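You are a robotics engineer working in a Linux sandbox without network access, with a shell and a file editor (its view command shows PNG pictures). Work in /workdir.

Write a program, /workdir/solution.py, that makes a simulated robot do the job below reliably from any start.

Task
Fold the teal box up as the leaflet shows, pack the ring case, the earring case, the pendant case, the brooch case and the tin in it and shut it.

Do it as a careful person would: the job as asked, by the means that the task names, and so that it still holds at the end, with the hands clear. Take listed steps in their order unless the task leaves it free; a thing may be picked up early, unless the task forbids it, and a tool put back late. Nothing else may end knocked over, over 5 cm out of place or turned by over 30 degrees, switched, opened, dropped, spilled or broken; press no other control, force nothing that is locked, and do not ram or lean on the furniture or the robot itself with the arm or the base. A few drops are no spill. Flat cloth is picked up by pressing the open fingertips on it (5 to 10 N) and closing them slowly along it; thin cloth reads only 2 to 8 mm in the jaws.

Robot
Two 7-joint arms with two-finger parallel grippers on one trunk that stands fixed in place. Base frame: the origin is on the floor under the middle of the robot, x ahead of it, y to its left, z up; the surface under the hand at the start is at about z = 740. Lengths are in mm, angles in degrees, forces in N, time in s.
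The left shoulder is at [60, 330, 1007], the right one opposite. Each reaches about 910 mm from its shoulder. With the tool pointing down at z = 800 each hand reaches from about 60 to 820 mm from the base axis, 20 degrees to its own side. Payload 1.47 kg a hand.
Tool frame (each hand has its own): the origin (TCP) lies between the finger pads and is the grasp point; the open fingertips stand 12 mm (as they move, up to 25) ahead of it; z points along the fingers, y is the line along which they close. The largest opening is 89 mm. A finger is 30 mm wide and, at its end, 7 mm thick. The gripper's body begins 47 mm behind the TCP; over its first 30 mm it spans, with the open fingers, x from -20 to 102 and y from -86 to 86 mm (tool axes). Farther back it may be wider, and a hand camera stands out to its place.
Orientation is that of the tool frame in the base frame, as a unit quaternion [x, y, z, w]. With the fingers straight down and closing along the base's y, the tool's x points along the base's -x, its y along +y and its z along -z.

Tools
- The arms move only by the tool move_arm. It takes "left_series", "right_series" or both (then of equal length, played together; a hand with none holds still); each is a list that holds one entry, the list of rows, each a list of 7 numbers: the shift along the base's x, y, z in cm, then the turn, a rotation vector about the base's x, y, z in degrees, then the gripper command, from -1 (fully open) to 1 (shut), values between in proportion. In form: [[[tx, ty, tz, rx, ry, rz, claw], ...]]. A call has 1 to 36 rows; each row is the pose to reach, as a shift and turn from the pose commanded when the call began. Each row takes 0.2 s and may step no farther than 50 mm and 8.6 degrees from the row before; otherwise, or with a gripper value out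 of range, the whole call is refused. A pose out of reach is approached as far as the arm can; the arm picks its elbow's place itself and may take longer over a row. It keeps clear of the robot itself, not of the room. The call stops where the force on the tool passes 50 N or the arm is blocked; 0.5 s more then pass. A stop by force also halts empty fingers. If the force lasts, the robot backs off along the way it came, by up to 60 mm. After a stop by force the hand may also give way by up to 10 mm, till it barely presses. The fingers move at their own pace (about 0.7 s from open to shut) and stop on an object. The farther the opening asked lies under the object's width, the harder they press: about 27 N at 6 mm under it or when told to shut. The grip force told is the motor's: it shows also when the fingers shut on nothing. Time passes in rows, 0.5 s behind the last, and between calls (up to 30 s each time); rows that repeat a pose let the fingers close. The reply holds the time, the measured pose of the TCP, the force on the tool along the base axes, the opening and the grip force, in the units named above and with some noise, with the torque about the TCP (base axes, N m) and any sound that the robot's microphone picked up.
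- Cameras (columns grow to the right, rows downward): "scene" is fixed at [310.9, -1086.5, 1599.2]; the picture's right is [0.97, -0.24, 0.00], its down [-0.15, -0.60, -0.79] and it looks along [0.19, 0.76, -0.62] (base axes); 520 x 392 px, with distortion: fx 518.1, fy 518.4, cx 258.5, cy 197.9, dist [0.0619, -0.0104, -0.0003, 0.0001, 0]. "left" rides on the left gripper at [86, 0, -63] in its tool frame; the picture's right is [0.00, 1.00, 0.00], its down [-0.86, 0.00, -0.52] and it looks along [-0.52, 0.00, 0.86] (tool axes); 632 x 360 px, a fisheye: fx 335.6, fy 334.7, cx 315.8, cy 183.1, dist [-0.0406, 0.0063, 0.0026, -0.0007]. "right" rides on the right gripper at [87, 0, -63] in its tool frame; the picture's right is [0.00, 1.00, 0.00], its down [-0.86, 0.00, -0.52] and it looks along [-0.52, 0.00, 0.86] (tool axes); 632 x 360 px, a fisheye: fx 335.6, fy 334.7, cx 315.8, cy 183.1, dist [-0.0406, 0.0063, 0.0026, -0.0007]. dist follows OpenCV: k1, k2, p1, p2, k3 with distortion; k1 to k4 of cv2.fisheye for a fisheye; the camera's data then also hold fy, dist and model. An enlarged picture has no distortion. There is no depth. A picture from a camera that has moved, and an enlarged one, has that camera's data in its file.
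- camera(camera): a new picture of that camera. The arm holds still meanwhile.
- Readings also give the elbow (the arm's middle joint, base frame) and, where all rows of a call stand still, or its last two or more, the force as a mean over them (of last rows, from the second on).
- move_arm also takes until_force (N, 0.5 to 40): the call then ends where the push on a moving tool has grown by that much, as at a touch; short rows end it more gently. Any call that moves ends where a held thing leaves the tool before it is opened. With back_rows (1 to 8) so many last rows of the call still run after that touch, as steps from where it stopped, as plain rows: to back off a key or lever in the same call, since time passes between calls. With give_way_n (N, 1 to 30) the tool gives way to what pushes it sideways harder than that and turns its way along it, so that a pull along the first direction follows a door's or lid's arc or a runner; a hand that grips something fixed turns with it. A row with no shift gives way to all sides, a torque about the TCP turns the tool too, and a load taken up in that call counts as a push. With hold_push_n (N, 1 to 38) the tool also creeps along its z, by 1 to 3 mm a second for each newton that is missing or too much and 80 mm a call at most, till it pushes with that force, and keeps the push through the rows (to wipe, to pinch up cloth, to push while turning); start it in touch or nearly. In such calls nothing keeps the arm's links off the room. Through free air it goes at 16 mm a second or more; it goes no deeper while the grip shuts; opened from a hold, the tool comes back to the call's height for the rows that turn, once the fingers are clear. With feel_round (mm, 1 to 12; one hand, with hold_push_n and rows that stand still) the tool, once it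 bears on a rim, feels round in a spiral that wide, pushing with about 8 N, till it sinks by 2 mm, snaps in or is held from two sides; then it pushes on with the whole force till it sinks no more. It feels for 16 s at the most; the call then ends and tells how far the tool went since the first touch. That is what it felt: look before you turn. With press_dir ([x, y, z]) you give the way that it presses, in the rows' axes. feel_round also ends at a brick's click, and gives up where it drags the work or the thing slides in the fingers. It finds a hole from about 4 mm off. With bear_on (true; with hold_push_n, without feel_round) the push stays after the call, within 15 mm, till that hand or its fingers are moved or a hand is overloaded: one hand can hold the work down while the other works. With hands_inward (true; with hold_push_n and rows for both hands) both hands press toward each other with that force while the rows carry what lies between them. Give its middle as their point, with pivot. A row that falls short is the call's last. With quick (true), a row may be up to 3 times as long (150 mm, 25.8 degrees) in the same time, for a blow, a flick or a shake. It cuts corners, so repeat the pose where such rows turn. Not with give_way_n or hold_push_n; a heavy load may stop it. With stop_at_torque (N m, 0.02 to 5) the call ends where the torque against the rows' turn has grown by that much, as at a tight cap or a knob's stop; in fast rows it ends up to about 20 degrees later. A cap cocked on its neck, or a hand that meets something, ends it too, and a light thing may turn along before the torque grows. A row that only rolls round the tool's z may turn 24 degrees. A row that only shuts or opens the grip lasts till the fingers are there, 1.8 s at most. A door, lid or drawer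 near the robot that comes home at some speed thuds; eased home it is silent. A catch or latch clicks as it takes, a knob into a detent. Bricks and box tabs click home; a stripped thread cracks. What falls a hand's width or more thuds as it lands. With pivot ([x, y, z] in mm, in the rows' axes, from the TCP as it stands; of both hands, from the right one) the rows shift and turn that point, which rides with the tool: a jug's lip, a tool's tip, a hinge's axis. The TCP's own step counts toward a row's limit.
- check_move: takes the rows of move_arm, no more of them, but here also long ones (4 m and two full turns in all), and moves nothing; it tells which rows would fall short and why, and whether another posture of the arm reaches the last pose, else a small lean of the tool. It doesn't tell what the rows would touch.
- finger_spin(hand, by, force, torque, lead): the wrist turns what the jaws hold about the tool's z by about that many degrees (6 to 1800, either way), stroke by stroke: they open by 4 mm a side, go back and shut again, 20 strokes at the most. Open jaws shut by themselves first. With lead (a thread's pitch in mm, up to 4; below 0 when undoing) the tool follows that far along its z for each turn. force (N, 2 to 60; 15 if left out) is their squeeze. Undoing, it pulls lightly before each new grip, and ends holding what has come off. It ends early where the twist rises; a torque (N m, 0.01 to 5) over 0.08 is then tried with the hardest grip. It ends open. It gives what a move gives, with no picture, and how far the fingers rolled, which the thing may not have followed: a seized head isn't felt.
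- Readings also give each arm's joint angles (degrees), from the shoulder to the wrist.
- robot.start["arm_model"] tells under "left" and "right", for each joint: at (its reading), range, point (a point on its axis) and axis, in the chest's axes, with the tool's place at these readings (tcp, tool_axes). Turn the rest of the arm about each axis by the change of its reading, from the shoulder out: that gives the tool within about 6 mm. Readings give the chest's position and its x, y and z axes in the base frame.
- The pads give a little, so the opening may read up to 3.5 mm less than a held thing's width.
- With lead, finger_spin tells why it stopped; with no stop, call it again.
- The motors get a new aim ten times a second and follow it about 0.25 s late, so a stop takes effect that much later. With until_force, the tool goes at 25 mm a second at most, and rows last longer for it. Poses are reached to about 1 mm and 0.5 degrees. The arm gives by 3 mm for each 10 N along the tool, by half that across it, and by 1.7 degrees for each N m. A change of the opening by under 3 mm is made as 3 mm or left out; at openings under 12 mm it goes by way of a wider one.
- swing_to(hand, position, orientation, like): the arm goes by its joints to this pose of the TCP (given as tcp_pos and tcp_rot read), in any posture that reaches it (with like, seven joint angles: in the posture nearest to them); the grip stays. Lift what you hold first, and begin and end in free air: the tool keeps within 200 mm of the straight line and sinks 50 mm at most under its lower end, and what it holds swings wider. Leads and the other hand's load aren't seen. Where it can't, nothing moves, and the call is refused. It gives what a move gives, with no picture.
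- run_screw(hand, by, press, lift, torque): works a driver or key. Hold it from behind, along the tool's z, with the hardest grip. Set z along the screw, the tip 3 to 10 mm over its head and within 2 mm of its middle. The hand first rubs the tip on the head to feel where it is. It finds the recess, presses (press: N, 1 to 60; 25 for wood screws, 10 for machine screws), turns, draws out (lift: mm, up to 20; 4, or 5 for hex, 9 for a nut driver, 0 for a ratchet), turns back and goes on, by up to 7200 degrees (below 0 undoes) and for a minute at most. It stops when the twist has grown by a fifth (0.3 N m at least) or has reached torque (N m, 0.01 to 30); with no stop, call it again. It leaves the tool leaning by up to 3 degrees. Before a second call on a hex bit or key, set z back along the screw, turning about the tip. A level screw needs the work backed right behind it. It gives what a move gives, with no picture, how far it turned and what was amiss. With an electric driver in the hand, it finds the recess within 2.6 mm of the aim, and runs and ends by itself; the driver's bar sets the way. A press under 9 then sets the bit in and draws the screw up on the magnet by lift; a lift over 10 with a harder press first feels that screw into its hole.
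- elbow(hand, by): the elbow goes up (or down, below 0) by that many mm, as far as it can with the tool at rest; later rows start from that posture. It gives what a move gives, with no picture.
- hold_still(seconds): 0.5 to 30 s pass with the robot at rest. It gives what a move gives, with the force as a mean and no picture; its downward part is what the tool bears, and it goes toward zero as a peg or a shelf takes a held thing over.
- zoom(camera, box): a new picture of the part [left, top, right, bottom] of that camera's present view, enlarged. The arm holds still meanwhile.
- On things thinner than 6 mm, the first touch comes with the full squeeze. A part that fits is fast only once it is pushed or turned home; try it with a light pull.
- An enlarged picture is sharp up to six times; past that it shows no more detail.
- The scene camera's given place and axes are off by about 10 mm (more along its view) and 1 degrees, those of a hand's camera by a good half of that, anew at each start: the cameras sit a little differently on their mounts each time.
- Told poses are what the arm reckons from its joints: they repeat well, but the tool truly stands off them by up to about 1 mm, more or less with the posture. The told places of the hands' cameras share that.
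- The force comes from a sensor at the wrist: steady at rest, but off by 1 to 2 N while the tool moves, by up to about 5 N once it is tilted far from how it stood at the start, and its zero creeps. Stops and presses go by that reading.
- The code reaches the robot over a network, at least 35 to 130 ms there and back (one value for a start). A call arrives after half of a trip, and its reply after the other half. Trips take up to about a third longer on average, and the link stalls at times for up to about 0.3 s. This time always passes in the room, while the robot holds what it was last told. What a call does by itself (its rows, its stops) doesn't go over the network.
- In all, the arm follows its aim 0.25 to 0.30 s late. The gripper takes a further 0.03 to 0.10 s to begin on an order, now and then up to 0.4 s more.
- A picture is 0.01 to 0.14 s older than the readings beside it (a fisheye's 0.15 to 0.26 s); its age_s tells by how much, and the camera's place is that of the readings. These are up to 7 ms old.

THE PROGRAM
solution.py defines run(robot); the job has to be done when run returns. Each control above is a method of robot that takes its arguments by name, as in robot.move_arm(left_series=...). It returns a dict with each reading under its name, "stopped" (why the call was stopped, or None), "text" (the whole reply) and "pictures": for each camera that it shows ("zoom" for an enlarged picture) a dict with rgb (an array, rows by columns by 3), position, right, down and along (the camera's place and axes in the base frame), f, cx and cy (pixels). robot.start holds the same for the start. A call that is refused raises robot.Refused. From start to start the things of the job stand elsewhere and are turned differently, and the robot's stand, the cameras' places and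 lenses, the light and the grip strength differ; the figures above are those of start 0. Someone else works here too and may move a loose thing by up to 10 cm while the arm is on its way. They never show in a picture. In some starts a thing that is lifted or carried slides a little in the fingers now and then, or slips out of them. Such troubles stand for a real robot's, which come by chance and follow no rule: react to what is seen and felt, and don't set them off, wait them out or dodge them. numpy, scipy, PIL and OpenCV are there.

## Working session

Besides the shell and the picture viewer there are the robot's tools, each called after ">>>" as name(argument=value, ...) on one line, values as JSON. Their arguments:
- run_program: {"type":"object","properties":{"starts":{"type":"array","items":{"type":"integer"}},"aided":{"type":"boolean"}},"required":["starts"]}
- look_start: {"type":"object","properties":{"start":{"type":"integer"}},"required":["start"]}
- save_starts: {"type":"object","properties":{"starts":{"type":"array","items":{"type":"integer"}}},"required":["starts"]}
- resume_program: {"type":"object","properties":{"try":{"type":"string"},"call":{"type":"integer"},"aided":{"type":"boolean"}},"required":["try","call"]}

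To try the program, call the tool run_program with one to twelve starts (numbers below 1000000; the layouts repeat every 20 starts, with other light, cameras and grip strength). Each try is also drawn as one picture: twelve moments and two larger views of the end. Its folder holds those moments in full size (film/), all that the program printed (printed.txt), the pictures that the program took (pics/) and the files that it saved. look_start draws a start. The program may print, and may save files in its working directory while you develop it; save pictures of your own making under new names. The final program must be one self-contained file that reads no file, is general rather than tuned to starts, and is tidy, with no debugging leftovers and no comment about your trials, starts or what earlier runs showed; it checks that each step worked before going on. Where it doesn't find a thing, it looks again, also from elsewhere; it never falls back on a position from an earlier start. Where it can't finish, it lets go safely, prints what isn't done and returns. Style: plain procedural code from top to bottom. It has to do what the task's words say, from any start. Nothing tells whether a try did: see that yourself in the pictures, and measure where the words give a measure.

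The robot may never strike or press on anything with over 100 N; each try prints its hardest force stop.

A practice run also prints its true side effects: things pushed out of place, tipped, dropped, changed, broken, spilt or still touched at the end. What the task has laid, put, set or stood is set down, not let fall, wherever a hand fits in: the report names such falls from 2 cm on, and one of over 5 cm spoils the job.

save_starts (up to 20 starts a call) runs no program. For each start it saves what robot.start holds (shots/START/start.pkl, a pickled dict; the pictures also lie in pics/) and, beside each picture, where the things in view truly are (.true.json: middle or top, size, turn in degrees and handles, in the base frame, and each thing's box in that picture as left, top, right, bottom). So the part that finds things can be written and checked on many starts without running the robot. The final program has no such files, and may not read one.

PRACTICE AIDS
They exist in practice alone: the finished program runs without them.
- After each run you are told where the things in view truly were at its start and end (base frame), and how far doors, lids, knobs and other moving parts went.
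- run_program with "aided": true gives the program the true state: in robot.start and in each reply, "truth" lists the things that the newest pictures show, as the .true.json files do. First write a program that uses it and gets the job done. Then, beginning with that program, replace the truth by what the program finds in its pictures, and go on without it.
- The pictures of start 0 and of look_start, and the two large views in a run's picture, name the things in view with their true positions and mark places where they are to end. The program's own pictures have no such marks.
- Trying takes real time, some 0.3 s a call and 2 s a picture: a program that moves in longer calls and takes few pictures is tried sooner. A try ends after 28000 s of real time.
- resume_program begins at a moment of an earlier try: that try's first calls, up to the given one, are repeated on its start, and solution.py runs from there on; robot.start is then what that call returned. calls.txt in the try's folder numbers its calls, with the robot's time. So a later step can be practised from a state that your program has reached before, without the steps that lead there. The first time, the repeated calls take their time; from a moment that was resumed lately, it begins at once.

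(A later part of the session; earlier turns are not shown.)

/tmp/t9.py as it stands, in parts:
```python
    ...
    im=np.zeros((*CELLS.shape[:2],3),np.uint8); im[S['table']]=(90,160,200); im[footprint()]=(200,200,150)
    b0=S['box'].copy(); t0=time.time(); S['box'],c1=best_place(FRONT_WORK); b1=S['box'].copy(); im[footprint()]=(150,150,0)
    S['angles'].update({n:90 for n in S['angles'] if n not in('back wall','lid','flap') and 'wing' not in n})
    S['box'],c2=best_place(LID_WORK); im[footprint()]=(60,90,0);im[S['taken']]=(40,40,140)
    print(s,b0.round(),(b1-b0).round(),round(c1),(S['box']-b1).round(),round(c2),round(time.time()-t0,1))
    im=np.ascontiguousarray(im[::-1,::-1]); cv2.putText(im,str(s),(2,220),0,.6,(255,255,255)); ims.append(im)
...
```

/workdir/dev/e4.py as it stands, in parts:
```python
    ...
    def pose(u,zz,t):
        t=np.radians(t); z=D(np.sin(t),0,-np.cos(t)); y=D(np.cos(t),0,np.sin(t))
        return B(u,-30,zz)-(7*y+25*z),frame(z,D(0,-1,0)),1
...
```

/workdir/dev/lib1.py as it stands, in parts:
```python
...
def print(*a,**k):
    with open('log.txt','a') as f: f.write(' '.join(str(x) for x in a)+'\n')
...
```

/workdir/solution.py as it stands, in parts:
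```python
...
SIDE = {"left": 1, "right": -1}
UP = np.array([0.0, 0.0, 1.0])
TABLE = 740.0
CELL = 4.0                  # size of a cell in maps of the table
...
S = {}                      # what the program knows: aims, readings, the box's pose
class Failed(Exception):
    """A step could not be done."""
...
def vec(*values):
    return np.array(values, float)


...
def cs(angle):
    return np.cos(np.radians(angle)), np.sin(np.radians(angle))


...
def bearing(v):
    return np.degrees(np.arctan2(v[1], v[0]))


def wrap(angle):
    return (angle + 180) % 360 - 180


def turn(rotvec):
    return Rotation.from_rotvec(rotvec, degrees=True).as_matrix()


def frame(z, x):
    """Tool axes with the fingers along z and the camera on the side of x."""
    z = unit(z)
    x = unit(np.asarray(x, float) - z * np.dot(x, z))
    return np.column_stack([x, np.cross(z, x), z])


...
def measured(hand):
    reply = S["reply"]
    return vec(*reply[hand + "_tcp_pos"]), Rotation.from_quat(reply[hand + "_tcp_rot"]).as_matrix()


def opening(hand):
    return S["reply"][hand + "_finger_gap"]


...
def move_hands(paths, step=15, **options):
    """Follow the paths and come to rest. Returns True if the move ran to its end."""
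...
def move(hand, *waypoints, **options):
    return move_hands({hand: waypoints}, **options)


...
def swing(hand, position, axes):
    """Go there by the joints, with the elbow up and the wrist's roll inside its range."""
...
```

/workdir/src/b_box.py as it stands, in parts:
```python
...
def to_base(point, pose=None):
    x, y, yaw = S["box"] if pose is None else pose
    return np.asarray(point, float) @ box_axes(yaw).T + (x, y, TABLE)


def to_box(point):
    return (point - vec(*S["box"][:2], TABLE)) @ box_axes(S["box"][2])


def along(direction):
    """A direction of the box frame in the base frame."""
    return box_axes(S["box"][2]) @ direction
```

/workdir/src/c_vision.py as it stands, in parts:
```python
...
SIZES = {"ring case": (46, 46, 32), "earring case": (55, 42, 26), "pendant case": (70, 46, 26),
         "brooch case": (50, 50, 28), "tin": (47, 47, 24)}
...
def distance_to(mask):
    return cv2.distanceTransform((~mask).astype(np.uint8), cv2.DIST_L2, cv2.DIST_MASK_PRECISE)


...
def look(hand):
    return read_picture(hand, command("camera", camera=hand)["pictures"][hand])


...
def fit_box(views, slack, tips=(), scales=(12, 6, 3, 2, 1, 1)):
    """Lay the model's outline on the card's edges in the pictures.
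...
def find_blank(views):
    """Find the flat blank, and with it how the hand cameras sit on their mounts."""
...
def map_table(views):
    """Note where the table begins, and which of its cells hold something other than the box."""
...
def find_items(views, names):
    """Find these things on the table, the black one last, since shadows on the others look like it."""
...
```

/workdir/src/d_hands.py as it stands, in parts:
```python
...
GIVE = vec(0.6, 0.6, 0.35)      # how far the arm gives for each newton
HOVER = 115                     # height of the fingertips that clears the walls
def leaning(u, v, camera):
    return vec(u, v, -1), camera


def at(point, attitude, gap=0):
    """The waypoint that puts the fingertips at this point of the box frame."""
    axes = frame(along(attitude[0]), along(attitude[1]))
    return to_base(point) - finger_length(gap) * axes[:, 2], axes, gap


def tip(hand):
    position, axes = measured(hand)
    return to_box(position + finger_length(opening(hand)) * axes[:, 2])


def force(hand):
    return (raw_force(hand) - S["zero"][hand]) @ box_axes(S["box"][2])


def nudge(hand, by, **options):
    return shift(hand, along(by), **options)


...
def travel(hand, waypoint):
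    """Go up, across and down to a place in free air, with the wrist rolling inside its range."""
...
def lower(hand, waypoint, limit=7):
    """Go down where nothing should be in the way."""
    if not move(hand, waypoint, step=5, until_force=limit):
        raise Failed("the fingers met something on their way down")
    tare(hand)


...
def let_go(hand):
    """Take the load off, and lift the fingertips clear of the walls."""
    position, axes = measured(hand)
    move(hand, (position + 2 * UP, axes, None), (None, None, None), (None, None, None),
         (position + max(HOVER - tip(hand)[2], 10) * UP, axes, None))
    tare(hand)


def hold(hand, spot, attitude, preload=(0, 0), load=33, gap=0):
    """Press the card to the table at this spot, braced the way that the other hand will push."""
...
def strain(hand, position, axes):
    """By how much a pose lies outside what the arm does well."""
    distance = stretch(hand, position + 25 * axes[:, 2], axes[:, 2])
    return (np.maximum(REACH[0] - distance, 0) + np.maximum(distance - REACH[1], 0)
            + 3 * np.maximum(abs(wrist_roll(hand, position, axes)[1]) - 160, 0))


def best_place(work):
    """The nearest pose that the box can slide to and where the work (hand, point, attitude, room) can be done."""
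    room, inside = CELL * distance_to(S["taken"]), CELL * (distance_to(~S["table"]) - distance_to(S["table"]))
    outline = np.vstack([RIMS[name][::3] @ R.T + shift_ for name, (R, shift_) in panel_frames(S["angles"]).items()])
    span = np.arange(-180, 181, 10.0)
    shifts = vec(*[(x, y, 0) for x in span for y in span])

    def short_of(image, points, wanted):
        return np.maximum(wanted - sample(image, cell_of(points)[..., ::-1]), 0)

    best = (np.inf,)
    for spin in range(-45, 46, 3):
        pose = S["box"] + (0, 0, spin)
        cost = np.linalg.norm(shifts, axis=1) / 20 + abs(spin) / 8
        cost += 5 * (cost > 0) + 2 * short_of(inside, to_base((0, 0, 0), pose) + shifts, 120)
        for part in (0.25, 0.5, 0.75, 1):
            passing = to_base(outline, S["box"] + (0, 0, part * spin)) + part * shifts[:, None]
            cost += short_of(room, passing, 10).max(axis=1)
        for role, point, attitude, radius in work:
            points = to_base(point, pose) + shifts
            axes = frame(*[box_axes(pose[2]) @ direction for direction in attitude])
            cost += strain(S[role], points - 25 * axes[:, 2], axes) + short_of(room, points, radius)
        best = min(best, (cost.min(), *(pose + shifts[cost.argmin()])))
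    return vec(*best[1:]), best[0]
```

View /workdir/v/m.png

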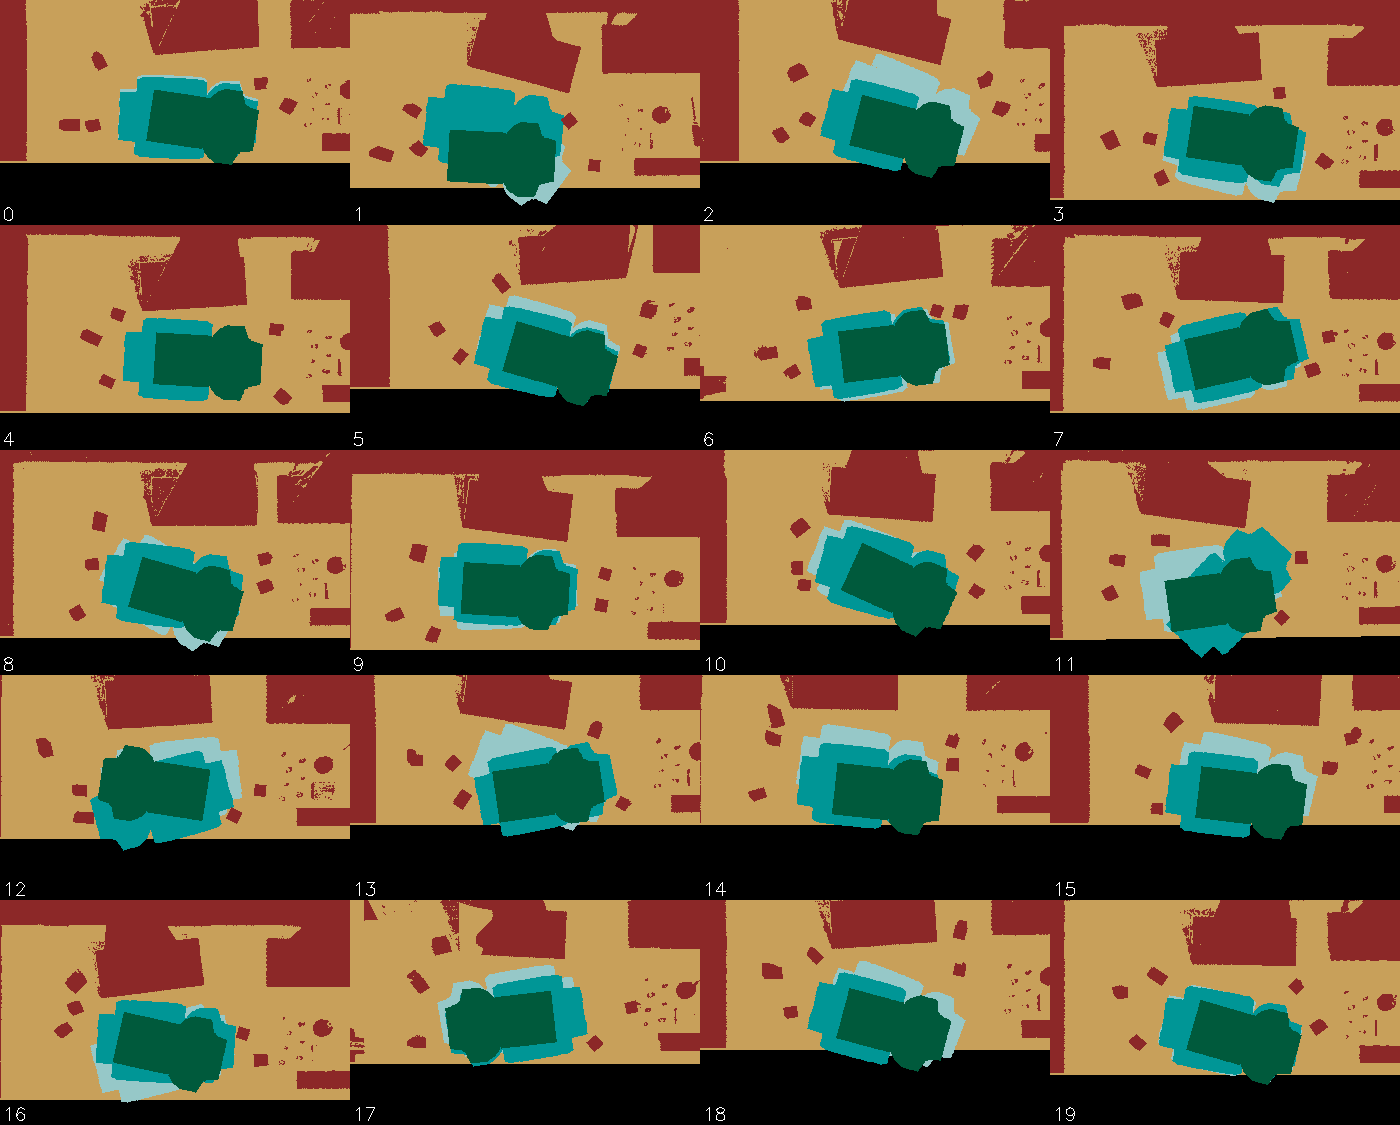

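```bash
cd /workdir && python3 - <<'E'
s=open('src/d_hands.py').read()
s=s.replace('''    room, inside = CELL * distance_to(S["taken"]), CELL * (distance_to(~S["table"]) - distance_to(S["table"]))
''','''    room, inside = (CELL * (distance_to(mask) - distance_to(~mask)) for mask in (S["taken"], ~S["table"]))
''')
s=s.replace('''        cost += 5 * (cost > 0) + 2 *''','''        cost += 8 * (cost > 0) + max(abs(pose[2]) - 20, 0) + 2 *''')
s=s.replace('''    return vec(*best[1:]), best[0]
''','''    return vec(*best[1:])


def slide_box(work):
    """Slide the box, under two parted fingertips, to where the work can be done."""
    for _ in range(3):
        goal = best_place(work)
        if np.allclose(goal, S["box"]):
            return
        hand, attitude = min(((S["front"], leaning(0, 0, V)), (S["back"], leaning(0, 0, -V))),
                             key=lambda way: strain(way[0], *at((0, 0, 0), way[1])[:2]))
        hold(hand, (0, 0), attitude, load=16, gap=60)
        position, axes, _ = S["aim"][hand]
        start, change = to_base((0, 0, 0)), goal - S["box"]
        move(hand, *[(start + part * vec(*change[:2], 0) + turn(part * change[2] * UP) @ (position - start),
                      turn(part * change[2] * UP) @ axes, None) for part in np.linspace(0, 1, 9)[1:]], step=8)
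        S["box"] = goal
        let_go(hand)
        stand_back(hand)
        locate()


def stand_back(hand):
    """Take the hand to its own end of the box, from where its camera sees all of it."""
    way = V if hand == S["front"] else -V
    travel(hand, at(150 * way + 150 * UP, leaning(0, 0, way)))
''')
open('src/d_hands.py','w').write(s)
E
cat >> src/c_vision.py <<'E'


def locate():
    """Look at the box with both hands' cameras, and bring its pose and folds up to date."""
    views = [look(hand) for hand in SIDE]
    slack = {name: 4 for name, angle in S["angles"].items() if angle != 0}
    fit_box(views, slack)
    return views
E
cat > src/e_fold.py <<'E'


# ---------------------------------------------------------------- folding

FRONT_WORK = [("front", (171, 35, 0), leaning(0.07, 0, V), 22), ("back", (-171, -35, 0), leaning(-0.07, 0, -V), 22),
              *[(role, (su * 160, sv * 125, 14), leaning(0.1 * su, -0.3 * sv, sv * V), 22)
                for su in (1, -1) for role, sv in (("front", 1), ("back", -1))],
              ("front", (0, 215, 0), leaning(0, 0.07, U), 22), ("back", (-60, 77, 65), leaning(0.4, 0, -V), 0),
              ("back", (85, -45, 10), leaning(0.1, 0.2, -V), 0)]
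LID_WORK = [("back", (30, -355, 0), leaning(0, -0.07, U), 25), ("back", (30, -400, 0), leaning(0, 1, U), 62),
            ("back", (159, -232, 0), leaning(0.07, 0, -V), 22), ("back", (-159, -232, 0), leaning(-0.07, 0, -V), 22),
            ("front", (55, -215, 0), leaning(0, -0.3, U), 0), ("front", (-55, -215, 0), leaning(0.3, 0, V), 0),
            ("back", (58, 25, 20), leaning(0, 0, U), 0), ("front", (38, -38, 20), leaning(0, 0, V), 0),
            ("front", (0, 88, 32), leaning(0, -1.2, U), 0)]


def ray(out, angle):
    """The direction of a panel that points along out when flat, at this fold angle."""
    return cs(angle)[0] * out + cs(angle)[1] * UP


def half_width(out, attitude):
    """How far the shut fingertips reach from their middle, this way."""
    return 15 if abs(out @ attitude[1]) > 0.5 else 7


def seat(hand, edge, out, attitude, push):
    """Stand the fingertips on the table by a panel's free edge, and press on the edge."""
    spot = edge + (half_width(out, attitude) + 5) * out
    move(hand, at((*spot[:2], max(tip(hand)[2], 20)), attitude))
    lower(hand, at((*spot[:2], 3), attitude))
    for _ in range(5):
        nudge(hand, -1.2 * UP)
        if force(hand)[2] > 1.5:
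            break
    for _ in range(12):
        felt = force(hand)
        if felt @ out > push - 1.5:
            return True
        nudge(hand, -out * np.clip(0.6 * (push - felt @ out), 1, 4) + max(0.25 * (felt[2] - 2), 0) * UP)
    return False


def carry(hand, out, length, first, last, push):
    """Take the edge that the fingertips press on round its crease. Returns whether they still bear on it."""
    start, felt = S["aim"][hand][0], force(hand)
    path = []
    for angle in np.linspace(first, last, 7)[1:]:
        wanted = push * ray(out, angle) - 4 * min(1, (angle - first) / 15) * ray(out, angle + 90)
        path.append((start + along(length * (ray(out, angle) - ray(out, first)) - GIVE * (wanted - felt)), None, None))
    move(hand, *path)
    log('  carry', last, force(hand) @ ray(out, last), -force(hand) @ ray(out, last + 90), tip(hand))
    return np.linalg.norm(force(hand)) > 1.5


def break_crease(hand, hinge, out, length, attitude):
    """Lift a flat panel by its edge till its crease yields, so that the edge stays off the table."""
    for _ in range(3):
        lifted = seat(hand, hinge + length * out, out, attitude, 15) and carry(hand, out, length, 0, 38, 15)
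        position = measured(hand)[0]
        move(hand, (position + along(3 * out), None, None), (position + along(24 * out), None, None), step=7)
        if lifted:
            return
    raise Failed("a panel could not be lifted off the table")


def lift_panel(hand, name, hinge, out, length, attitude):
    """Raise a panel to 60 degrees."""
    travel(hand, at(hinge + (length + 15) * out + HOVER * UP, attitude))
    lower(hand, at(hinge + (length + half_width(out, attitude) + 8) * out + 25 * UP, attitude))
    if S["angles"][name] < 8:
        break_crease(hand, hinge, out, length, attitude)
    if not (seat(hand, hinge + length * out, out, attitude, 6) and carry(hand, out, length, 14, 60, 6)):
        raise Failed("the fingers lost the " + name)


def bend(hand, name, hinge, out, length, attitude, last, limit):
    """Raise a panel and push it over to the last angle, or till it takes that force; then let it spring back."""
    half = half_width(out, attitude)

    def behind(angle):
        point = (length if angle < 90 else length - 9) * ray(out, angle) + 1.5 * ray(out, angle - 90)
        return at(hinge + point + half * out - 9 * (angle < 90) * UP, attitude)

    lift_panel(hand, name, hinge, out, length, attitude)
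    move(hand, *[behind(angle) for angle in np.linspace(68, last - 4, 12)])
    for angle in range(last, last + 22, 3):
        move(hand, behind(angle))
        offset = tip(hand) - hinge - half * out
        log('  over', angle, bearing((offset @ out, offset[2])) % 360 - 2, force(hand))
        if bearing((offset @ out, offset[2])) % 360 - 2 > last - 1.5 or np.linalg.norm(force(hand)) > limit:
            break
    clear = behind(60)[0] + along(15 * out)
    move(hand, *[behind(back) for back in np.linspace(angle, 90, 8)], (clear + 5 * UP, None, None), (clear + 70 * UP, None, None))


def fold_side(hand, end):
    way = V if hand == S["front"] else -V
    out = ENDS[end] * U
    bend(hand, end + " side", 101.5 * out + 35 * way + 1.5 * UP, out, 58, leaning(0.07 * ENDS[end], 0, way), 147, 15)
    S["angles"][end + " side"] = 84
    stand_back(hand)
    locate()


def fold_ear(hand, end, wall):
    """Sweep an ear round its crease, well into the box, and let it spring back across the wall's place."""
    su, sv = ENDS[end], 1 if wall == "front" else -1
    attitude = leaning(0.1 * su, -0.3 * sv, sv * V)

    def path(*points):
        return [at((su * u, sv * v, 14), attitude) for u, v in points]

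    travel(hand, at((su * 163, sv * 124, HOVER), attitude))
    lower(hand, *path((163, 124)))
    move(hand, *path((138, 135), (108, 140), (95, 138), (84, 132), (74, 123), (66, 111), (62, 93), (66, 70), (72, 52)), step=8)
    log('  ear', force(hand))
    move(hand, *path((64, 78), (60, 108), (56, 128)), at((su * 56, sv * 128, HOVER), attitude), step=12)
    S["angles"][f"{end} {wall} ear"] = 78
    stand_back(hand)
    locate()


def fold_front():
    """Raise the front wall, roll the inner wall over the ears, and press its tabs into the floor's slots."""
    front, back = S["front"], S["back"]
    u, attitude = 40, leaning(0, 0, U)
    lift_panel(front, "inner wall", vec(u, 145, 1.5), V, 58.5, leaning(0, 0.07, U))
    move(front, *[at((u, v, z), attitude) for v, z in (
        (182, 51), (164, 70), (142, 89), (117, 99), (90, 102), (65, 99), (53, 96), (44, 91))], step=8)
    log('front up', force(front)); peek()
    for inner, outer, z in ((40, 98, 80), (39, 98, 68), (40, 98, 57), (43, 96, 49), (46, 90, 41), (51, 87, 34),
                            (57, 86, 28), (64, 85, 22), (70, 85, 15), (73, 85, 8)):
        for _ in range(2):
            if move(front, at((u, (inner + outer) / 2, z), attitude, outer - inner), step=6):
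                break
        log('roll', inner, z, tip(front), opening(front), force(front)); peek()
    for _ in range(8):
        nudge(front, (0.6 * force(front)[0], 0, -1.5))
        log('sink', tip(front), opening(front), force(front)); peek()
        if tip(front)[2] < 4:
            break
E
cat > src/g_run.py <<'E'


# ---------------------------------------------------------------- the job

def survey():
    """Look over the table from four places with each hand."""
    move_hands({hand: [(vec(*measured(hand)[0][:2], 1090), None, 0)] for hand in SIDE}, step=40)
    for hand, side in SIDE.items():
        swing(hand, vec(400, 330 * side, 1100), frame(-UP, (0, -side, 0)))
    views = []
    for hand, side in SIDE.items():
        views.append(look(hand))
        for x, y, camera in ((330, 130, (-1, -0.3)), (540, 130, (1, 0)), (480, 260, (0, 1))):
            swing(hand, vec(x, y * side, 1080), frame(-UP, (camera[0], camera[1] * side, 0)))
            move(hand, (None, None, None))
            views.append(look(hand))
    return views


def begin():
    views = survey()
    if not find_blank(views):
        raise Failed("the teal box was not found")
    S["front"], S["back"] = list(SIDE)[::S["mirror"]]
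    map_table(views)
    find_items(views, SIZES)
    for hand in SIDE:
        stand_back(hand)


def fold_sides():
    front, back = S["front"], S["back"]
    slide_box(FRONT_WORK)
    hold(back, (-20, -55), leaning(0, 0.3, -V), (-7, 0))
    fold_side(front, "far")
    let_go(back)
    stand_back(back)
    hold(front, (20, 55), leaning(0, -0.3, V), (7, 0))
    fold_side(back, "near")


def fold_ears():
    front, back = S["front"], S["back"]
    for end in ENDS:
        fold_ear(back, end, "back")
    let_go(front)
    stand_back(front)
    hold(back, (0, -40), leaning(0, 0.3, -V), (0, -8))
    for end in ENDS:
        fold_ear(front, end, "front")


def run(robot):
    S.update(robot=robot, reply=robot.start, zero={}, items={}, mount={hand: np.zeros(6) for hand in SIDE},
             angles={name: 0.0 for name in list(PANELS)[1:]})
    S["aim"] = {hand: (*measured(hand), opening(hand)) for hand in SIDE}
    begin()
    fold_sides()
    fold_ears()
    fold_front()
E
cat > dev/hook.py <<'E'


# ======== dev harness
import pickle as _pk, copy as _cp, traceback as _tb, os as _os
np.set_printoptions(suppress=True,linewidth=200,precision=1)
def log(*a):
    with open('log.txt','a') as f: f.write(' '.join(f'{x:.1f}' if isinstance(x,float) else str(x) for x in a)+'\n')
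_command=command; _N=[0]; _T={}; TRUST=False
def command(name,**kw):
    aim=dict(S['aim']); r=_command(name,**kw); _N[0]+=1
    rec=dict(n=_N[0],name=name,kw=kw,aim=aim,reply=r,state=_cp.deepcopy({k:v for k,v in S.items() if k in('box','angles','mount','mirror','front','back','items','zero')}))
    if name not in('camera','zoom'): rec['reply']={k:v for k,v in r.items() if k!='pictures'}
    else: _T.update({t['name']:t for t in r.get('truth') or []})
    with open('rec.pkl','ab') as f: _pk.dump(rec,f)
    if r.get('stopped') or 'heard' in r['text'] or 'out of reach' in r['text']: log('   call',_N[0],'t',r['time'],(r.get('stopped') or '')[:60],[l[:150] for l in r['text'].split('\n') if 'heard' in l or 'out of reach' in l])
    return r
def tname(n,mirror):
    n=n.replace('far','left' if mirror>0 else 'right').replace('near','right' if mirror>0 else 'left').replace('wing','lid wing')
    return 'teal box '+('lid flap' if n=='flap' else n)
def true_state(T,mirror):
    ang={n:T[tname(n,mirror)]['now'] for n in list(PANELS)[1:] if tname(n,mirror) in T}
    b=T.get('teal box')
    if not b: return None,ang
    A=[(0,0)];Bp=[b['centre'][:2]]
    for n,p in {'front wall':(0,81.5),'back wall':(0,-81.5),'far side':(101.5,0),'near side':(-101.5,0),'lid':(0,-139.6),'flap':(0,-292.7)}.items():
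        t=T.get(tname(n,mirror))
        if t and (n not in('lid','flap') or abs(ang.get('back wall',9))+abs(ang.get('lid',9))<4): A.append((p[0],p[1]*mirror));Bp.append(t['pivot'][:2])
    if len(A)<3: return vec(*b['centre'][:2],wrap(2*b['yaw'])/2),ang
    A=np.array(A)@[1,1j];Bp=np.array(Bp)@[1,1j]; r=np.sum((Bp-Bp.mean())*np.conj(A-A.mean())); r/=abs(r); o=Bp.mean()-r*A.mean()
    return vec(o.real,o.imag,np.degrees(np.angle(r))),ang
def _ab(n): return ''.join(w[0] for w in n.split())+('w' if n=='near wing' or n=='far wing' else '')
def peek(tag='',cams=('scene',)):
    if not AIDED: return
    _T.clear()
    for c in cams: command('camera',camera=c)
    p,a=true_state(_T,S['mirror'])
    log('      T',tag,' '.join(f'{_ab(n)}={v:.0f}' for n,v in a.items() if abs(v)>.9),(to_box(vec(*p[:2],TABLE))[:2],round(p[2]-S['box'][2],1),_T['teal box']['tilt']) if p is not None else '')
_locate=locate
def locate(*a,**k):
    _T.clear(); old=dict(S['angles']); v=_locate(*a,**k)
    if AIDED:
        p,ang=true_state(_T,S['mirror'])
        log('  LOC',_N[0],S['box'],'err',S['box']-p if p is not None else None,' '.join(f"{_ab(n)}={t:.0f}/{S['angles'][n]:.0f}" for n,t in ang.items() if abs(t)>.9 or S['angles'][n]))
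        if not TRUST:
            if p is not None: S['box']=p
            S['angles']={**old,**{n:(t if abs(t)>3 else 0.0) for n,t in ang.items()}}
    return v
def mark(tag):
    log('MARK',tag,'call',_N[0],'t',S['reply']['time'],*[np.round(S['reply'][h+'_joint angles']).astype(int).tolist() for h in SIDE])
    with open(f'state{_N[0]}.pkl','wb') as f: _pk.dump({k:v for k,v in S.items() if k not in('robot','reply')},f)
def _marked(f):
    def g(*a,**k):
        mark(f.__name__+' '+' '.join(x for x in a if isinstance(x,str))); return f(*a,**k)
    return g
for _n in 'fold_sides fold_ears fold_front lock_front slide_box fold_side fold_ear tuck_ears raise_back fold_wing fold_flap pack shut fold_lid'.split():
    if _n in globals(): globals()[_n]=_marked(globals()[_n])
_run=run
def run(robot):
    global AIDED
    AIDED='truth' in robot.start
    try:
        if 'RESUME' in globals():
            S.update(_pk.loads(RESUME)); S.update(robot=robot,reply=robot.start if 'left_tcp_pos' in robot.start else None); _N[0]=RESUME_N
            if S['reply'] is None: command('hold_still',seconds=.5)
            resumed()
        else: _run(robot)
    except Exception: log(_tb.format_exc()[-700:])
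    mark('end')
E
cat > dev/B <<'E'
#!/bin/bash
# dev/B [run call 'python body of resumed()']
cd /workdir; cat src/*.py dev/hook.py > solution.py
[ -n "$TRUST" ] && echo "TRUST=True" >> solution.py
if [ -n "$1" ]; then python3 - "$@" <<'P' >> solution.py
import sys,glob,zlib,base64
d=sorted(glob.glob(f'/workdir/runs/{sys.argv[1]}*'))[0]
print(f"import zlib,base64\nRESUME=zlib.decompress(base64.b64decode({base64.b64encode(zlib.compress(open(f'{d}/state{sys.argv[2]}.pkl','rb').read()))!r}))\nRESUME_N={sys.argv[2]}\ndef resumed():\n    front,back=S['front'],S['back']")
for l in sys.argv[3].split('\n'): print('    '+l)
P
fi
python3 -c "import ast;ast.parse(open('solution.py').read())"
E
chmod +x dev/B; dev/B; python3 /tmp/t9.py 2>&1 | tail -3; sed -i 's/^FRONT_WORK=.*$//; /^ \*\[(role/d; /^ ("front",(0,215/d; /^LID_WORK=/d; /^ ("back",(159/d; /^ ("front",(55/d; s/,c1=best/=best/; s/,c2=best/=best/; s/round(c1),//; s/round(c2),//' /tmp/t9.py; python3 /tmp/t9.py
```

```text
    b0=S['box'].copy(); t0=time.time(); S['box'],c1=best_place(FRONT_WORK); b1=S['box'].copy(); im[footprint()]=(150,150,0)
                                        ^^^^^^^^^^^
ValueError: too many values to unpack (expected 2)
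0 [535.  15.  -3.] [0. 0. 0.] [-10.  10.  -3.] 4.0
1 [452. 142. -36.] [40. 50. 30.] [-120.   30.    3.] 4.2
2 [587. -75. -23.] [-90.  70.   9.] [0. 0. 0.] 4.4
3 [399.  26. -15.] [10.  0.  9.] [0. 0. 9.] 4.4
4 [460.  -4.  -3.] [0. 0. 0.] [0. 0. 0.] 4.5
5 [531. -30. -16.] [-40.  10.   3.] [0. 0. 0.] 4.4
6 [469.  31.  10.] [ 0. 30.  0.] [0. 0. 0.] 4.3
7 [437.  48.  13.] [ 20. -10.   0.] [ 0. 20.  0.] 4.1
8 [458.  77. -31.] [ 0.  0. 24.] [-10.   0.  -9.] 4.1
9 [441. 136.   3.] [ 0.  0. -6.] [ 0. 30.  0.] 4.1
10 [528.  46. -22.] [-20. -30.   6.] [-40.  30.  -3.] 4.1
11 [443. 123.   8.] [ 30. -60.   9.] [ 20.  10. -24.] 4.1
12 [579. -55.   6.] [-70.  40.   9.] [ 20. -30. -24.] 4.0
13 [611.   2. -22.] [-70. -20.  33.] [-20.  50.  -3.] 3.9
14 [625.  96.  -9.] [-70.  10.   0.] [-30. -20.   0.] 3.8
15 [590. -18. -13.] [-70.  40.   6.] [0. 0. 0.] 3.9
16 [371. 114.  14.] [ 60. -10. -18.] [ 0. 40. -9.] 3.9
17 [562.  -4.   9.] [-40. -30.   0.] [ 0.  0. -3.] 4.0
18 [564. -14. -21.] [-40.  60.   6.] [0. 0. 0.] 3.9
19 [476.  44. -13.] [0. 0. 0.] [ 0.  0. -3.] 3.8
```

>>> run_program(starts=[0,1,12], aided=true)

```text
start 0: the program ran to its end; ended at 50 s after 30 calls; force stops 0; side effects: none; picture: runs/042_start0/film.png
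truly, at the start (base frame, mm): teal box middle [536.0, 15.0, 741.0], turned 177.0 degrees; ring case middle [496.0, 320.0, 756.0], turned 15.0 degrees; teal box inside top [536.0, 14.0, 743.0], turned 177.0 degrees; earring case middle [749.0, 296.0, 753.0], turned 25.0 degrees; pendant case middle [498.0, 411.0, 753.0], turned 91.0 degrees; brooch case middle [573.0, -449.0, 754.0], turned -118.0 degrees; tin middle [664.0, -342.0, 752.0], turned 113.0 degrees; teal box inner wall middle [544.0, 190.0, 741.0], turned to -0.0 degrees (shut 90.0, open 0.0); teal box wall top middle [542.0, 158.0, 741.0], turned to -0.0 degrees (shut 90.0, open 0.0); teal box right front ear middle [410.0, 129.0, 741.0], turned to -0.0 degrees (shut 90.0, open 0.0); teal box front wall middle [541.0, 126.0, 741.0], turned to -0.0 degrees (shut 90.0, open 0.0); teal box right lid wing middle [407.0, -199.0, 741.0], turned to 0.0 degrees (shut 90.0, open 0.0); teal box right back ear middle [401.0, -86.0, 741.0], turned to 0.0 degrees (shut 90.0, open 0.0); teal box lid middle [526.0, -201.0, 741.0], turned to 0.0 degrees (shut 90.0, open 0.0); teal box back wall middle [531.0, -95.0, 741.0], turned to -0.0 degrees (shut 90.0, open 0.0); teal box left front ear middle [671.0, 117.0, 741.0], turned to -0.0 degrees (shut 90.0, open 0.0)
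truly, at the end (base frame, mm): teal box middle [536.0, 15.0, 741.0], turned 177.0 degrees; ring case middle [496.0, 320.0, 756.0], turned 15.0 degrees; earring case middle [749.0, 296.0, 753.0], turned 25.0 degrees; pendant case middle [498.0, 411.0, 753.0], turned 91.0 degrees; brooch case middle [573.0, -449.0, 754.0], turned -118.0 degrees; tin middle [664.0, -342.0, 752.0], turned 113.0 degrees; teal box back wall middle [531.0, -95.0, 741.0], turned to -0.0 degrees (shut 90.0, open 0.0); teal box right back ear middle [401.0, -86.0, 741.0], turned to 0.0 degrees (shut 90.0, open 0.0); teal box right side middle [405.0, 21.0, 741.0], turned to 0.0 degrees (shut 90.0, open 0.0); teal box lid middle [526.0, -201.0, 741.0], turned to 0.0 degrees (shut 90.0, open 0.0); teal box left back ear middle [662.0, -98.0, 741.0], turned to 0.0 degrees (shut 90.0, open 0.0); teal box left side middle [666.0, 10.0, 741.0], turned to 0.0 degrees (shut 90.0, open 0.0); teal box wall top middle [542.0, 158.0, 741.0], turned to -0.0 degrees (shut 90.0, open 0.0); teal box inner wall middle [544.0, 190.0, 741.0], turned to -0.0 degrees (shut 90.0, open 0.0); teal box front wall middle [541.0, 126.0, 741.0], turned to -0.0 degrees (shut 90.0, open 0.0); teal box right lid wing middle [407.0, -199.0, 741.0], turned to 0.0 degrees (shut 90.0, open 0.0)
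truly, parts that move: teal box inner wall turns from 90 (shut) to 0 (open) degrees: -0 at the start, -0 to -0 on the way, -0 at the end; teal box wall top turns from 90 (shut) to 0 (open) degrees: -0 at the start, -0 to -0 on the way, -0 at the end; teal box right front ear turns from 90 (shut) to 0 (open) degrees: -0 at the start, -0 to -0 on the way, -0 at the end; teal box front wall turns from 90 (shut) to 0 (open) degrees: -0 at the start, -0 to -0 on the way, -0 at the end; teal box right lid wing turns from 90 (shut) to 0 (open) degrees: 0 at the start, 0 to 0 on the way, 0 at the end; teal box right back ear turns from 90 (shut) to 0 (open) degrees: 0 at the start, 0 to 0 on the way, 0 at the end; teal box lid turns from 90 (shut) to 0 (open) degrees: 0 at the start, 0 to 0 on the way, 0 at the end; teal box back wall turns from 90 (shut) to 0 (open) degrees: -0 at the start, -0 to -0 on the way, -0 at the end

start 1: the program ran to its end; ended at 55 s after 30 calls; force stops 0; side effects: none; picture: runs/042_start1/film.png
truly, at the start (base frame, mm): teal box middle [453.0, 142.0, 741.0], turned 144.0 degrees; ring case middle [555.0, 439.0, 756.0], turned -121.0 degrees; teal box inside top [452.0, 141.0, 743.0], turned 144.0 degrees; earring case middle [405.0, 417.0, 753.0], turned -133.0 degrees; pendant case middle [384.0, 560.0, 753.0], turned 70.0 degrees; brooch case middle [514.0, -178.0, 754.0], turned 130.0 degrees; tin middle [336.0, -277.0, 752.0], turned 109.0 degrees; teal box left back ear middle [494.0, -22.0, 741.0], turned to 0.0 degrees (shut 90.0, open 0.0); teal box back wall middle [387.0, 53.0, 741.0], turned to -0.0 degrees (shut 90.0, open 0.0); teal box left side middle [558.0, 65.0, 741.0], turned to 0.0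 degrees (shut 90.0, open 0.0); teal box left lid wing middle [419.0, -106.0, 741.0], turned to 0.0 degrees (shut 90.0, open 0.0); teal box lid middle [325.0, -32.0, 741.0], turned to -0.0 degrees (shut 90.0, open 0.0); teal box left front ear middle [621.0, 152.0, 741.0], turned to -0.0 degrees (shut 90.0, open 0.0); teal box right back ear middle [284.0, 132.0, 741.0], turned to 0.0 degrees (shut 90.0, open 0.0); teal box lid flap middle [265.0, -114.0, 741.0], turned to 0.0 degrees (shut 90.0, open 0.0); leaflet middle [767.0, 0.0, 873.0], turned -105.0 degrees
truly, at the end (base frame, mm): teal box middle [453.0, 142.0, 741.0], turned 144.0 degrees; ring case middle [555.0, 439.0, 756.0], turned -121.0 degrees; teal box inside top [452.0, 141.0, 743.0], turned 144.0 degrees; earring case middle [405.0, 417.0, 753.0], turned -133.0 degrees; pendant case middle [384.0, 560.0, 753.0], turned 70.0 degrees; brooch case middle [514.0, -178.0, 754.0], turned 130.0 degrees; tin middle [336.0, -277.0, 752.0], turned 109.0 degrees; teal box front wall middle [518.0, 231.0, 741.0], turned to -0.0 degrees (shut 90.0, open 0.0); teal box back wall middle [387.0, 53.0, 741.0], turned to -0.0 degrees (shut 90.0, open 0.0); teal box left side middle [558.0, 65.0, 741.0], turned to 0.0 degrees (shut 90.0, open 0.0); teal box right side middle [347.0, 219.0, 741.0], turned to 0.0 degrees (shut 90.0, open 0.0); teal box wall top middle [537.0, 258.0, 741.0], turned to -0.0 degrees (shut 90.0, open 0.0); teal box left front ear middle [621.0, 152.0, 741.0], turned to -0.0 degrees (shut 90.0, open 0.0); teal box right front ear middle [411.0, 306.0, 741.0], turned to -0.0 degrees (shut 90.0, open 0.0); teal box left back ear middle [494.0, -22.0, 741.0], turned to 0.0 degrees (shut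 90.0, open 0.0); teal box right back ear middle [284.0, 132.0, 741.0], turned to 0.0 degrees (shut 90.0, open 0.0)
truly, parts that move: teal box left back ear turns from 90 (shut) to 0 (open) degrees: 0 at the start, 0 to 0 on the way, 0 at the end; teal box back wall turns from 90 (shut) to 0 (open) degrees: -0 at the start, -0 to -0 on the way, -0 at the end; teal box left side turns from 90 (shut) to 0 (open) degrees: 0 at the start, 0 to 0 on the way, 0 at the end; teal box left lid wing turns from 90 (shut) to 0 (open) degrees: 0 at the start, 0 to 0 on the way, 0 at the end; teal box lid turns from 90 (shut) to 0 (open) degrees: -0 at the start, -0 to -0 on the way, -0 at the end; teal box left front ear turns from 90 (shut) to 0 (open) degrees: -0 at the start, -0 to -0 on the way, -0 at the end; teal box right back ear turns from 90 (shut) to 0 (open) degrees: 0 at the start, 0 to 0 on the way, 0 at the end; teal box lid flap turns from 90 (shut) to 0 (open) degrees: 0 at the start, 0 to 0 on the way, 0 at the end

start 12: the program ran to its end; ended at 49 s after 30 calls; force stops 0; side effects: none; picture: runs/042_start12/film.png
truly, at the start (base frame, mm): teal box middle [579.0, -55.0, 741.0], turned 6.0 degrees; ring case middle [535.0, 372.0, 756.0], turned 177.0 degrees; teal box inside top [579.0, -54.0, 743.0], turned 6.0 degrees; earring case middle [696.0, 507.0, 753.0], turned 13.0 degrees; pendant case middle [427.0, 357.0, 753.0], turned 87.0 degrees; brooch case middle [435.0, -238.0, 754.0], turned -26.0 degrees; tin middle [536.0, -342.0, 752.0], turned -148.0 degrees; teal box lid flap middle [545.0, 260.0, 741.0], turned to 0.0 degrees (shut 90.0, open 0.0); teal box left lid wing middle [437.0, 150.0, 741.0], turned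 to 0.0 degrees (shut 90.0, open 0.0); teal box lid middle [556.0, 160.0, 741.0], turned to 0.0 degrees (shut 90.0, open 0.0); teal box left side middle [449.0, -69.0, 741.0], turned to 0.0 degrees (shut 90.0, open 0.0); teal box left front ear middle [461.0, -176.0, 741.0], turned to -0.0 degrees (shut 90.0, open 0.0); teal box left back ear middle [438.0, 38.0, 741.0], turned to 0.0 degrees (shut 90.0, open 0.0); teal box front wall middle [591.0, -165.0, 741.0], turned to -0.0 degrees (shut 90.0, open 0.0); teal box back wall middle [567.0, 55.0, 741.0], turned to -0.0 degrees (shut 90.0, open 0.0); teal box right lid wing middle [674.0, 176.0, 741.0], turned to 0.0 degrees (shut 90.0, open 0.0)
truly, at the end (base frame, mm): teal box middle [579.0, -55.0, 741.0], turned 6.0 degrees; teal box inside top [579.0, -54.0, 743.0], turned 6.0 degrees; pendant case middle [427.0, 357.0, 753.0], turned 87.0 degrees; brooch case middle [435.0, -238.0, 754.0], turned -26.0 degrees; tin middle [536.0, -342.0, 752.0], turned -148.0 degrees; teal box back wall middle [567.0, 55.0, 741.0], turned to -0.0 degrees (shut 90.0, open 0.0); teal box front wall middle [591.0, -165.0, 741.0], turned to -0.0 degrees (shut 90.0, open 0.0); teal box right side middle [709.0, -41.0, 741.0], turned to 0.0 degrees (shut 90.0, open 0.0); teal box left side middle [449.0, -69.0, 741.0], turned to 0.0 degrees (shut 90.0, open 0.0); teal box wall top middle [594.0, -198.0, 741.0], turned to -0.0 degrees (shut 90.0, open 0.0); teal box right back ear middle [697.0, 66.0, 741.0], turned to 0.0 degrees (shut 90.0, open 0.0); teal box left back ear middle [438.0, 38.0, 741.0], turned to 0.0 degrees (shut 90.0, open 0.0); teal box right front ear middle [720.0, -148.0, 741.0], turned to -0.0 degrees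 (shut 90.0, open 0.0); teal box left front ear middle [461.0, -176.0, 741.0], turned to -0.0 degrees (shut 90.0, open 0.0); teal box inner wall middle [598.0, -229.0, 741.0], turned to -0.0 degrees (shut 90.0, open 0.0); teal box lid middle [556.0, 160.0, 741.0], turned to 0.0 degrees (shut 90.0, open 0.0)
truly, parts that move: teal box lid flap turns from 90 (shut) to 0 (open) degrees: 0 at the start, 0 to 0 on the way, 0 at the end; teal box left lid wing turns from 90 (shut) to 0 (open) degrees: 0 at the start, 0 to 0 on the way, 0 at the end; teal box lid turns from 90 (shut) to 0 (open) degrees: 0 at the start, 0 to 0 on the way, 0 at the end; teal box left side turns from 90 (shut) to 0 (open) degrees: 0 at the start, 0 to 0 on the way, 0 at the end; teal box left front ear turns from 90 (shut) to 0 (open) degrees: -0 at the start, -0 to -0 on the way, -0 at the end; teal box left back ear turns from 90 (shut) to 0 (open) degrees: 0 at the start, 0 to 0 on the way, 0 at the end; teal box front wall turns from 90 (shut) to 0 (open) degrees: -0 at the start, -0 to -0 on the way, -0 at the end; teal box back wall turns from 90 (shut) to 0 (open) degrees: -0 at the start, -0 to -0 on the way, -0 at the end
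```

```bash
cd /workdir && for s in 0 1 12; do dev/L 042_start$s\$ 2>/dev/null; cat runs/042_start$s/log.txt | cut -c1-200 | tail -12; done
```

```text
  File "solution.py", line 839, in fold_sides
    hold(back, (-20, -55), leaning(0, 0.3, -V), (-7, 0))
    ~~~~^^^^^^^^^^^^^^^^^^^^^^^^^^^^^^^^^^^^^^^^^^^^^^^^
  File "solution.py", line 600, in hold
    bear(hand, share * vec(*preload, load), tries)
    ~~~~^^^^^^^^^^^^^^^^^^^^^^^^^^^^^^^^^^^^^^^^^^
  File "solution.py", line 579, in bear
    nudge(hand, -missing * GAIN - 2 * UP * (force(hand)[2] < 1))
                           ^^^^
NameError: name 'GAIN' is not defined

MARK end call 30 t 50.1 [12, 11, 7, 113, -2, 57, 108] [15, 26, 14, 121, 19, 26, 104]
  File "solution.py", line 649, in slide_box
    hold(hand, (0, 0), attitude, load=16, gap=60)
    ~~~~^^^^^^^^^^^^^^^^^^^^^^^^^^^^^^^^^^^^^^^^^
  File "solution.py", line 600, in hold
    bear(hand, share * vec(*preload, load), tries)
    ~~~~^^^^^^^^^^^^^^^^^^^^^^^^^^^^^^^^^^^^^^^^^^
  File "solution.py", line 579, in bear
    nudge(hand, -missing * GAIN - 2 * UP * (force(hand)[2] < 1))
                           ^^^^
NameError: name 'GAIN' is not defined

MARK end call 30 t 55.2 [18, 15, 7, 136, -4, 29, 82] [45, 2, 4, 123, 0, 54, 175]
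  File "solution.py", line 649, in slide_box
    hold(hand, (0, 0), attitude, load=16, gap=60)
    ~~~~^^^^^^^^^^^^^^^^^^^^^^^^^^^^^^^^^^^^^^^^^
  File "solution.py", line 600, in hold
    bear(hand, share * vec(*preload, load), tries)
    ~~~~^^^^^^^^^^^^^^^^^^^^^^^^^^^^^^^^^^^^^^^^^^
  File "solution.py", line 579, in bear
    nudge(hand, -missing * GAIN - 2 * UP * (force(hand)[2] < 1))
                           ^^^^
NameError: name 'GAIN' is not defined

MARK end call 30 t 49.4 [17, 19, 10, 101, -4, 60, 124] [23, 37, 6, 99, -5, 44, 115]
```

```bash
cd /workdir && sed -i 's/missing \* GAIN/missing * GIVE/; s/leaning(0, 0, way)))$/leaning(0, 0, way + 0.4 * U)))/' src/d_hands.py && grep -n "0.4 \* U" src/d_hands.py; python3 -m pyflakes --version; cat > dev/undef.py <<'E'
import ast,builtins,sys
t=ast.parse(open('/workdir/solution.py').read())
names=set(dir(builtins))
for n in ast.walk(t):
    if isinstance(n,ast.Name) and not isinstance(n.ctx,ast.Load): names.add(n.id)
    elif isinstance(n,(ast.FunctionDef,ast.ClassDef)): names.add(n.name)
    elif isinstance(n,ast.arg): names.add(n.arg)
    elif isinstance(n,ast.alias): names.add((n.asname or n.name).split('.')[0])
    elif isinstance(n,ast.ExceptHandler): names.add(n.name)
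    elif isinstance(n,ast.Global): names.update(n.names)
bad={n.id for n in ast.walk(t) if isinstance(n,ast.Name) and n.id not in names}-{'RESUME','RESUME_N','resumed'}
if bad: print('UNDEFINED',bad)
E
sed -i 's#^python3 -c "import ast.*#python3 dev/undef.py#' dev/B; dev/B
cat > dev/L <<'E'
#!/bin/bash
# dev/L run[_startN] [cols]
for d in $(ls -d /workdir/runs/${1} /workdir/runs/${1}_start* 2>/dev/null); do echo "=== $(basename $d)"; cut -c1-${2:-200} $d/log.txt; done
E
```

```text
148:    travel(hand, at(150 * way + 150 * UP, leaning(0, 0, way + 0.4 * U)))
python3.13: No module named pyflakes
```

>>> run_program(starts=[1], aided=true)

```text
start 1: the program ran to its end; ended at 224 s after 135 calls; force stops 0; side effects: order box is still touched; picture: runs/043_start1/film.png
truly, at the start (base frame, mm): teal box middle [453.0, 142.0, 741.0], turned 144.0 degrees; ring case middle [555.0, 439.0, 756.0], turned -121.0 degrees; teal box inside top [452.0, 141.0, 743.0], turned 144.0 degrees; earring case middle [405.0, 417.0, 753.0], turned -133.0 degrees; pendant case middle [384.0, 560.0, 753.0], turned 70.0 degrees; brooch case middle [514.0, -178.0, 754.0], turned 130.0 degrees; tin middle [336.0, -277.0, 752.0], turned 109.0 degrees; teal box left back ear middle [494.0, -22.0, 741.0], turned to 0.0 degrees (shut 90.0, open 0.0); teal box back wall middle [387.0, 53.0, 741.0], turned to -0.0 degrees (shut 90.0, open 0.0); teal box left side middle [558.0, 65.0, 741.0], turned to 0.0 degrees (shut 90.0, open 0.0); teal box left lid wing middle [419.0, -106.0, 741.0], turned to 0.0 degrees (shut 90.0, open 0.0); teal box lid middle [325.0, -32.0, 741.0], turned to -0.0 degrees (shut 90.0, open 0.0); teal box left front ear middle [621.0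, 152.0, 741.0], turned to -0.0 degrees (shut 90.0, open 0.0); teal box right back ear middle [284.0, 132.0, 741.0], turned to 0.0 degrees (shut 90.0, open 0.0); teal box lid flap middle [265.0, -114.0, 741.0], turned to 0.0 degrees (shut 90.0, open 0.0); leaflet middle [767.0, 0.0, 873.0], turned -105.0 degrees
truly, at the end (base frame, mm): teal box middle [449.0, 160.0, 741.0], turned 155.0 degrees; ring case middle [555.0, 439.0, 756.0], turned -121.0 degrees; teal box inside top [448.0, 158.0, 743.0], turned 155.0 degrees; earring case middle [405.0, 417.0, 753.0], turned -133.0 degrees; pendant case middle [384.0, 560.0, 753.0], turned 70.0 degrees; brooch case middle [514.0, -178.0, 754.0], turned 130.0 degrees; tin middle [336.0, -277.0, 752.0], turned 109.0 degrees; teal box front wall middle [496.0, 260.0, 741.0], turned to 0.0 degrees (shut 90.0, open 0.0); teal box wall top middle [510.0, 289.0, 742.0], turned to 0.0 degrees (shut 90.0, open 0.0); teal box left front ear middle [593.0, 210.0, 770.0], turned to -8.4 degrees (shut 90.0, open 0.0); teal box left side middle [543.0, 115.0, 770.0], turned to 83.7 degrees (shut 90.0, open 0.0); teal box inner wall middle [524.0, 318.0, 742.0], turned to -0.0 degrees (shut 90.0, open 0.0); teal box right front ear middle [377.0, 313.0, 742.0], turned to 0.0 degrees (shut 90.0, open 0.0); teal box right side middle [331.0, 216.0, 742.0], turned to 0.0 degrees (shut 90.0, open 0.0); teal box back wall middle [401.0, 60.0, 741.0], turned to -0.0 degrees (shut 90.0, open 0.0); teal box right back ear middle [285.0, 119.0, 742.0], turned to 0.0 degrees (shut 90.0, open 0.0)
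truly, parts that move: teal box left back ear turns from 90 (shut) to 0 (open) degrees: 0 at the start, -24.4 to 0 on the way, -8.3 at the end; teal box back wall turns from 90 (shut) to 0 (open) degrees: -0 at the start, -0 to -0 on the way, -0 at the end; teal box left side turns from 90 (shut) to 0 (open) degrees: 0 at the start, 0 to 145.5 on the way, 83.7 at the end; teal box left lid wing turns from 90 (shut) to 0 (open) degrees: 0 at the start, 0 to 0 on the way, 0 at the end; teal box lid turns from 90 (shut) to 0 (open) degrees: -0 at the start, -0 to -0 on the way, 0 at the end; teal box left front ear turns from 90 (shut) to 0 (open) degrees: -0 at the start, -24.5 to -0 on the way, -8.4 at the end; teal box right back ear turns from 90 (shut) to 0 (open) degrees: 0 at the start, 0 to 0 on the way, 0 at the end; teal box lid flap turns from 90 (shut) to 0 (open) degrees: 0 at the start, 0 to 0 on the way, 0 at the end
```

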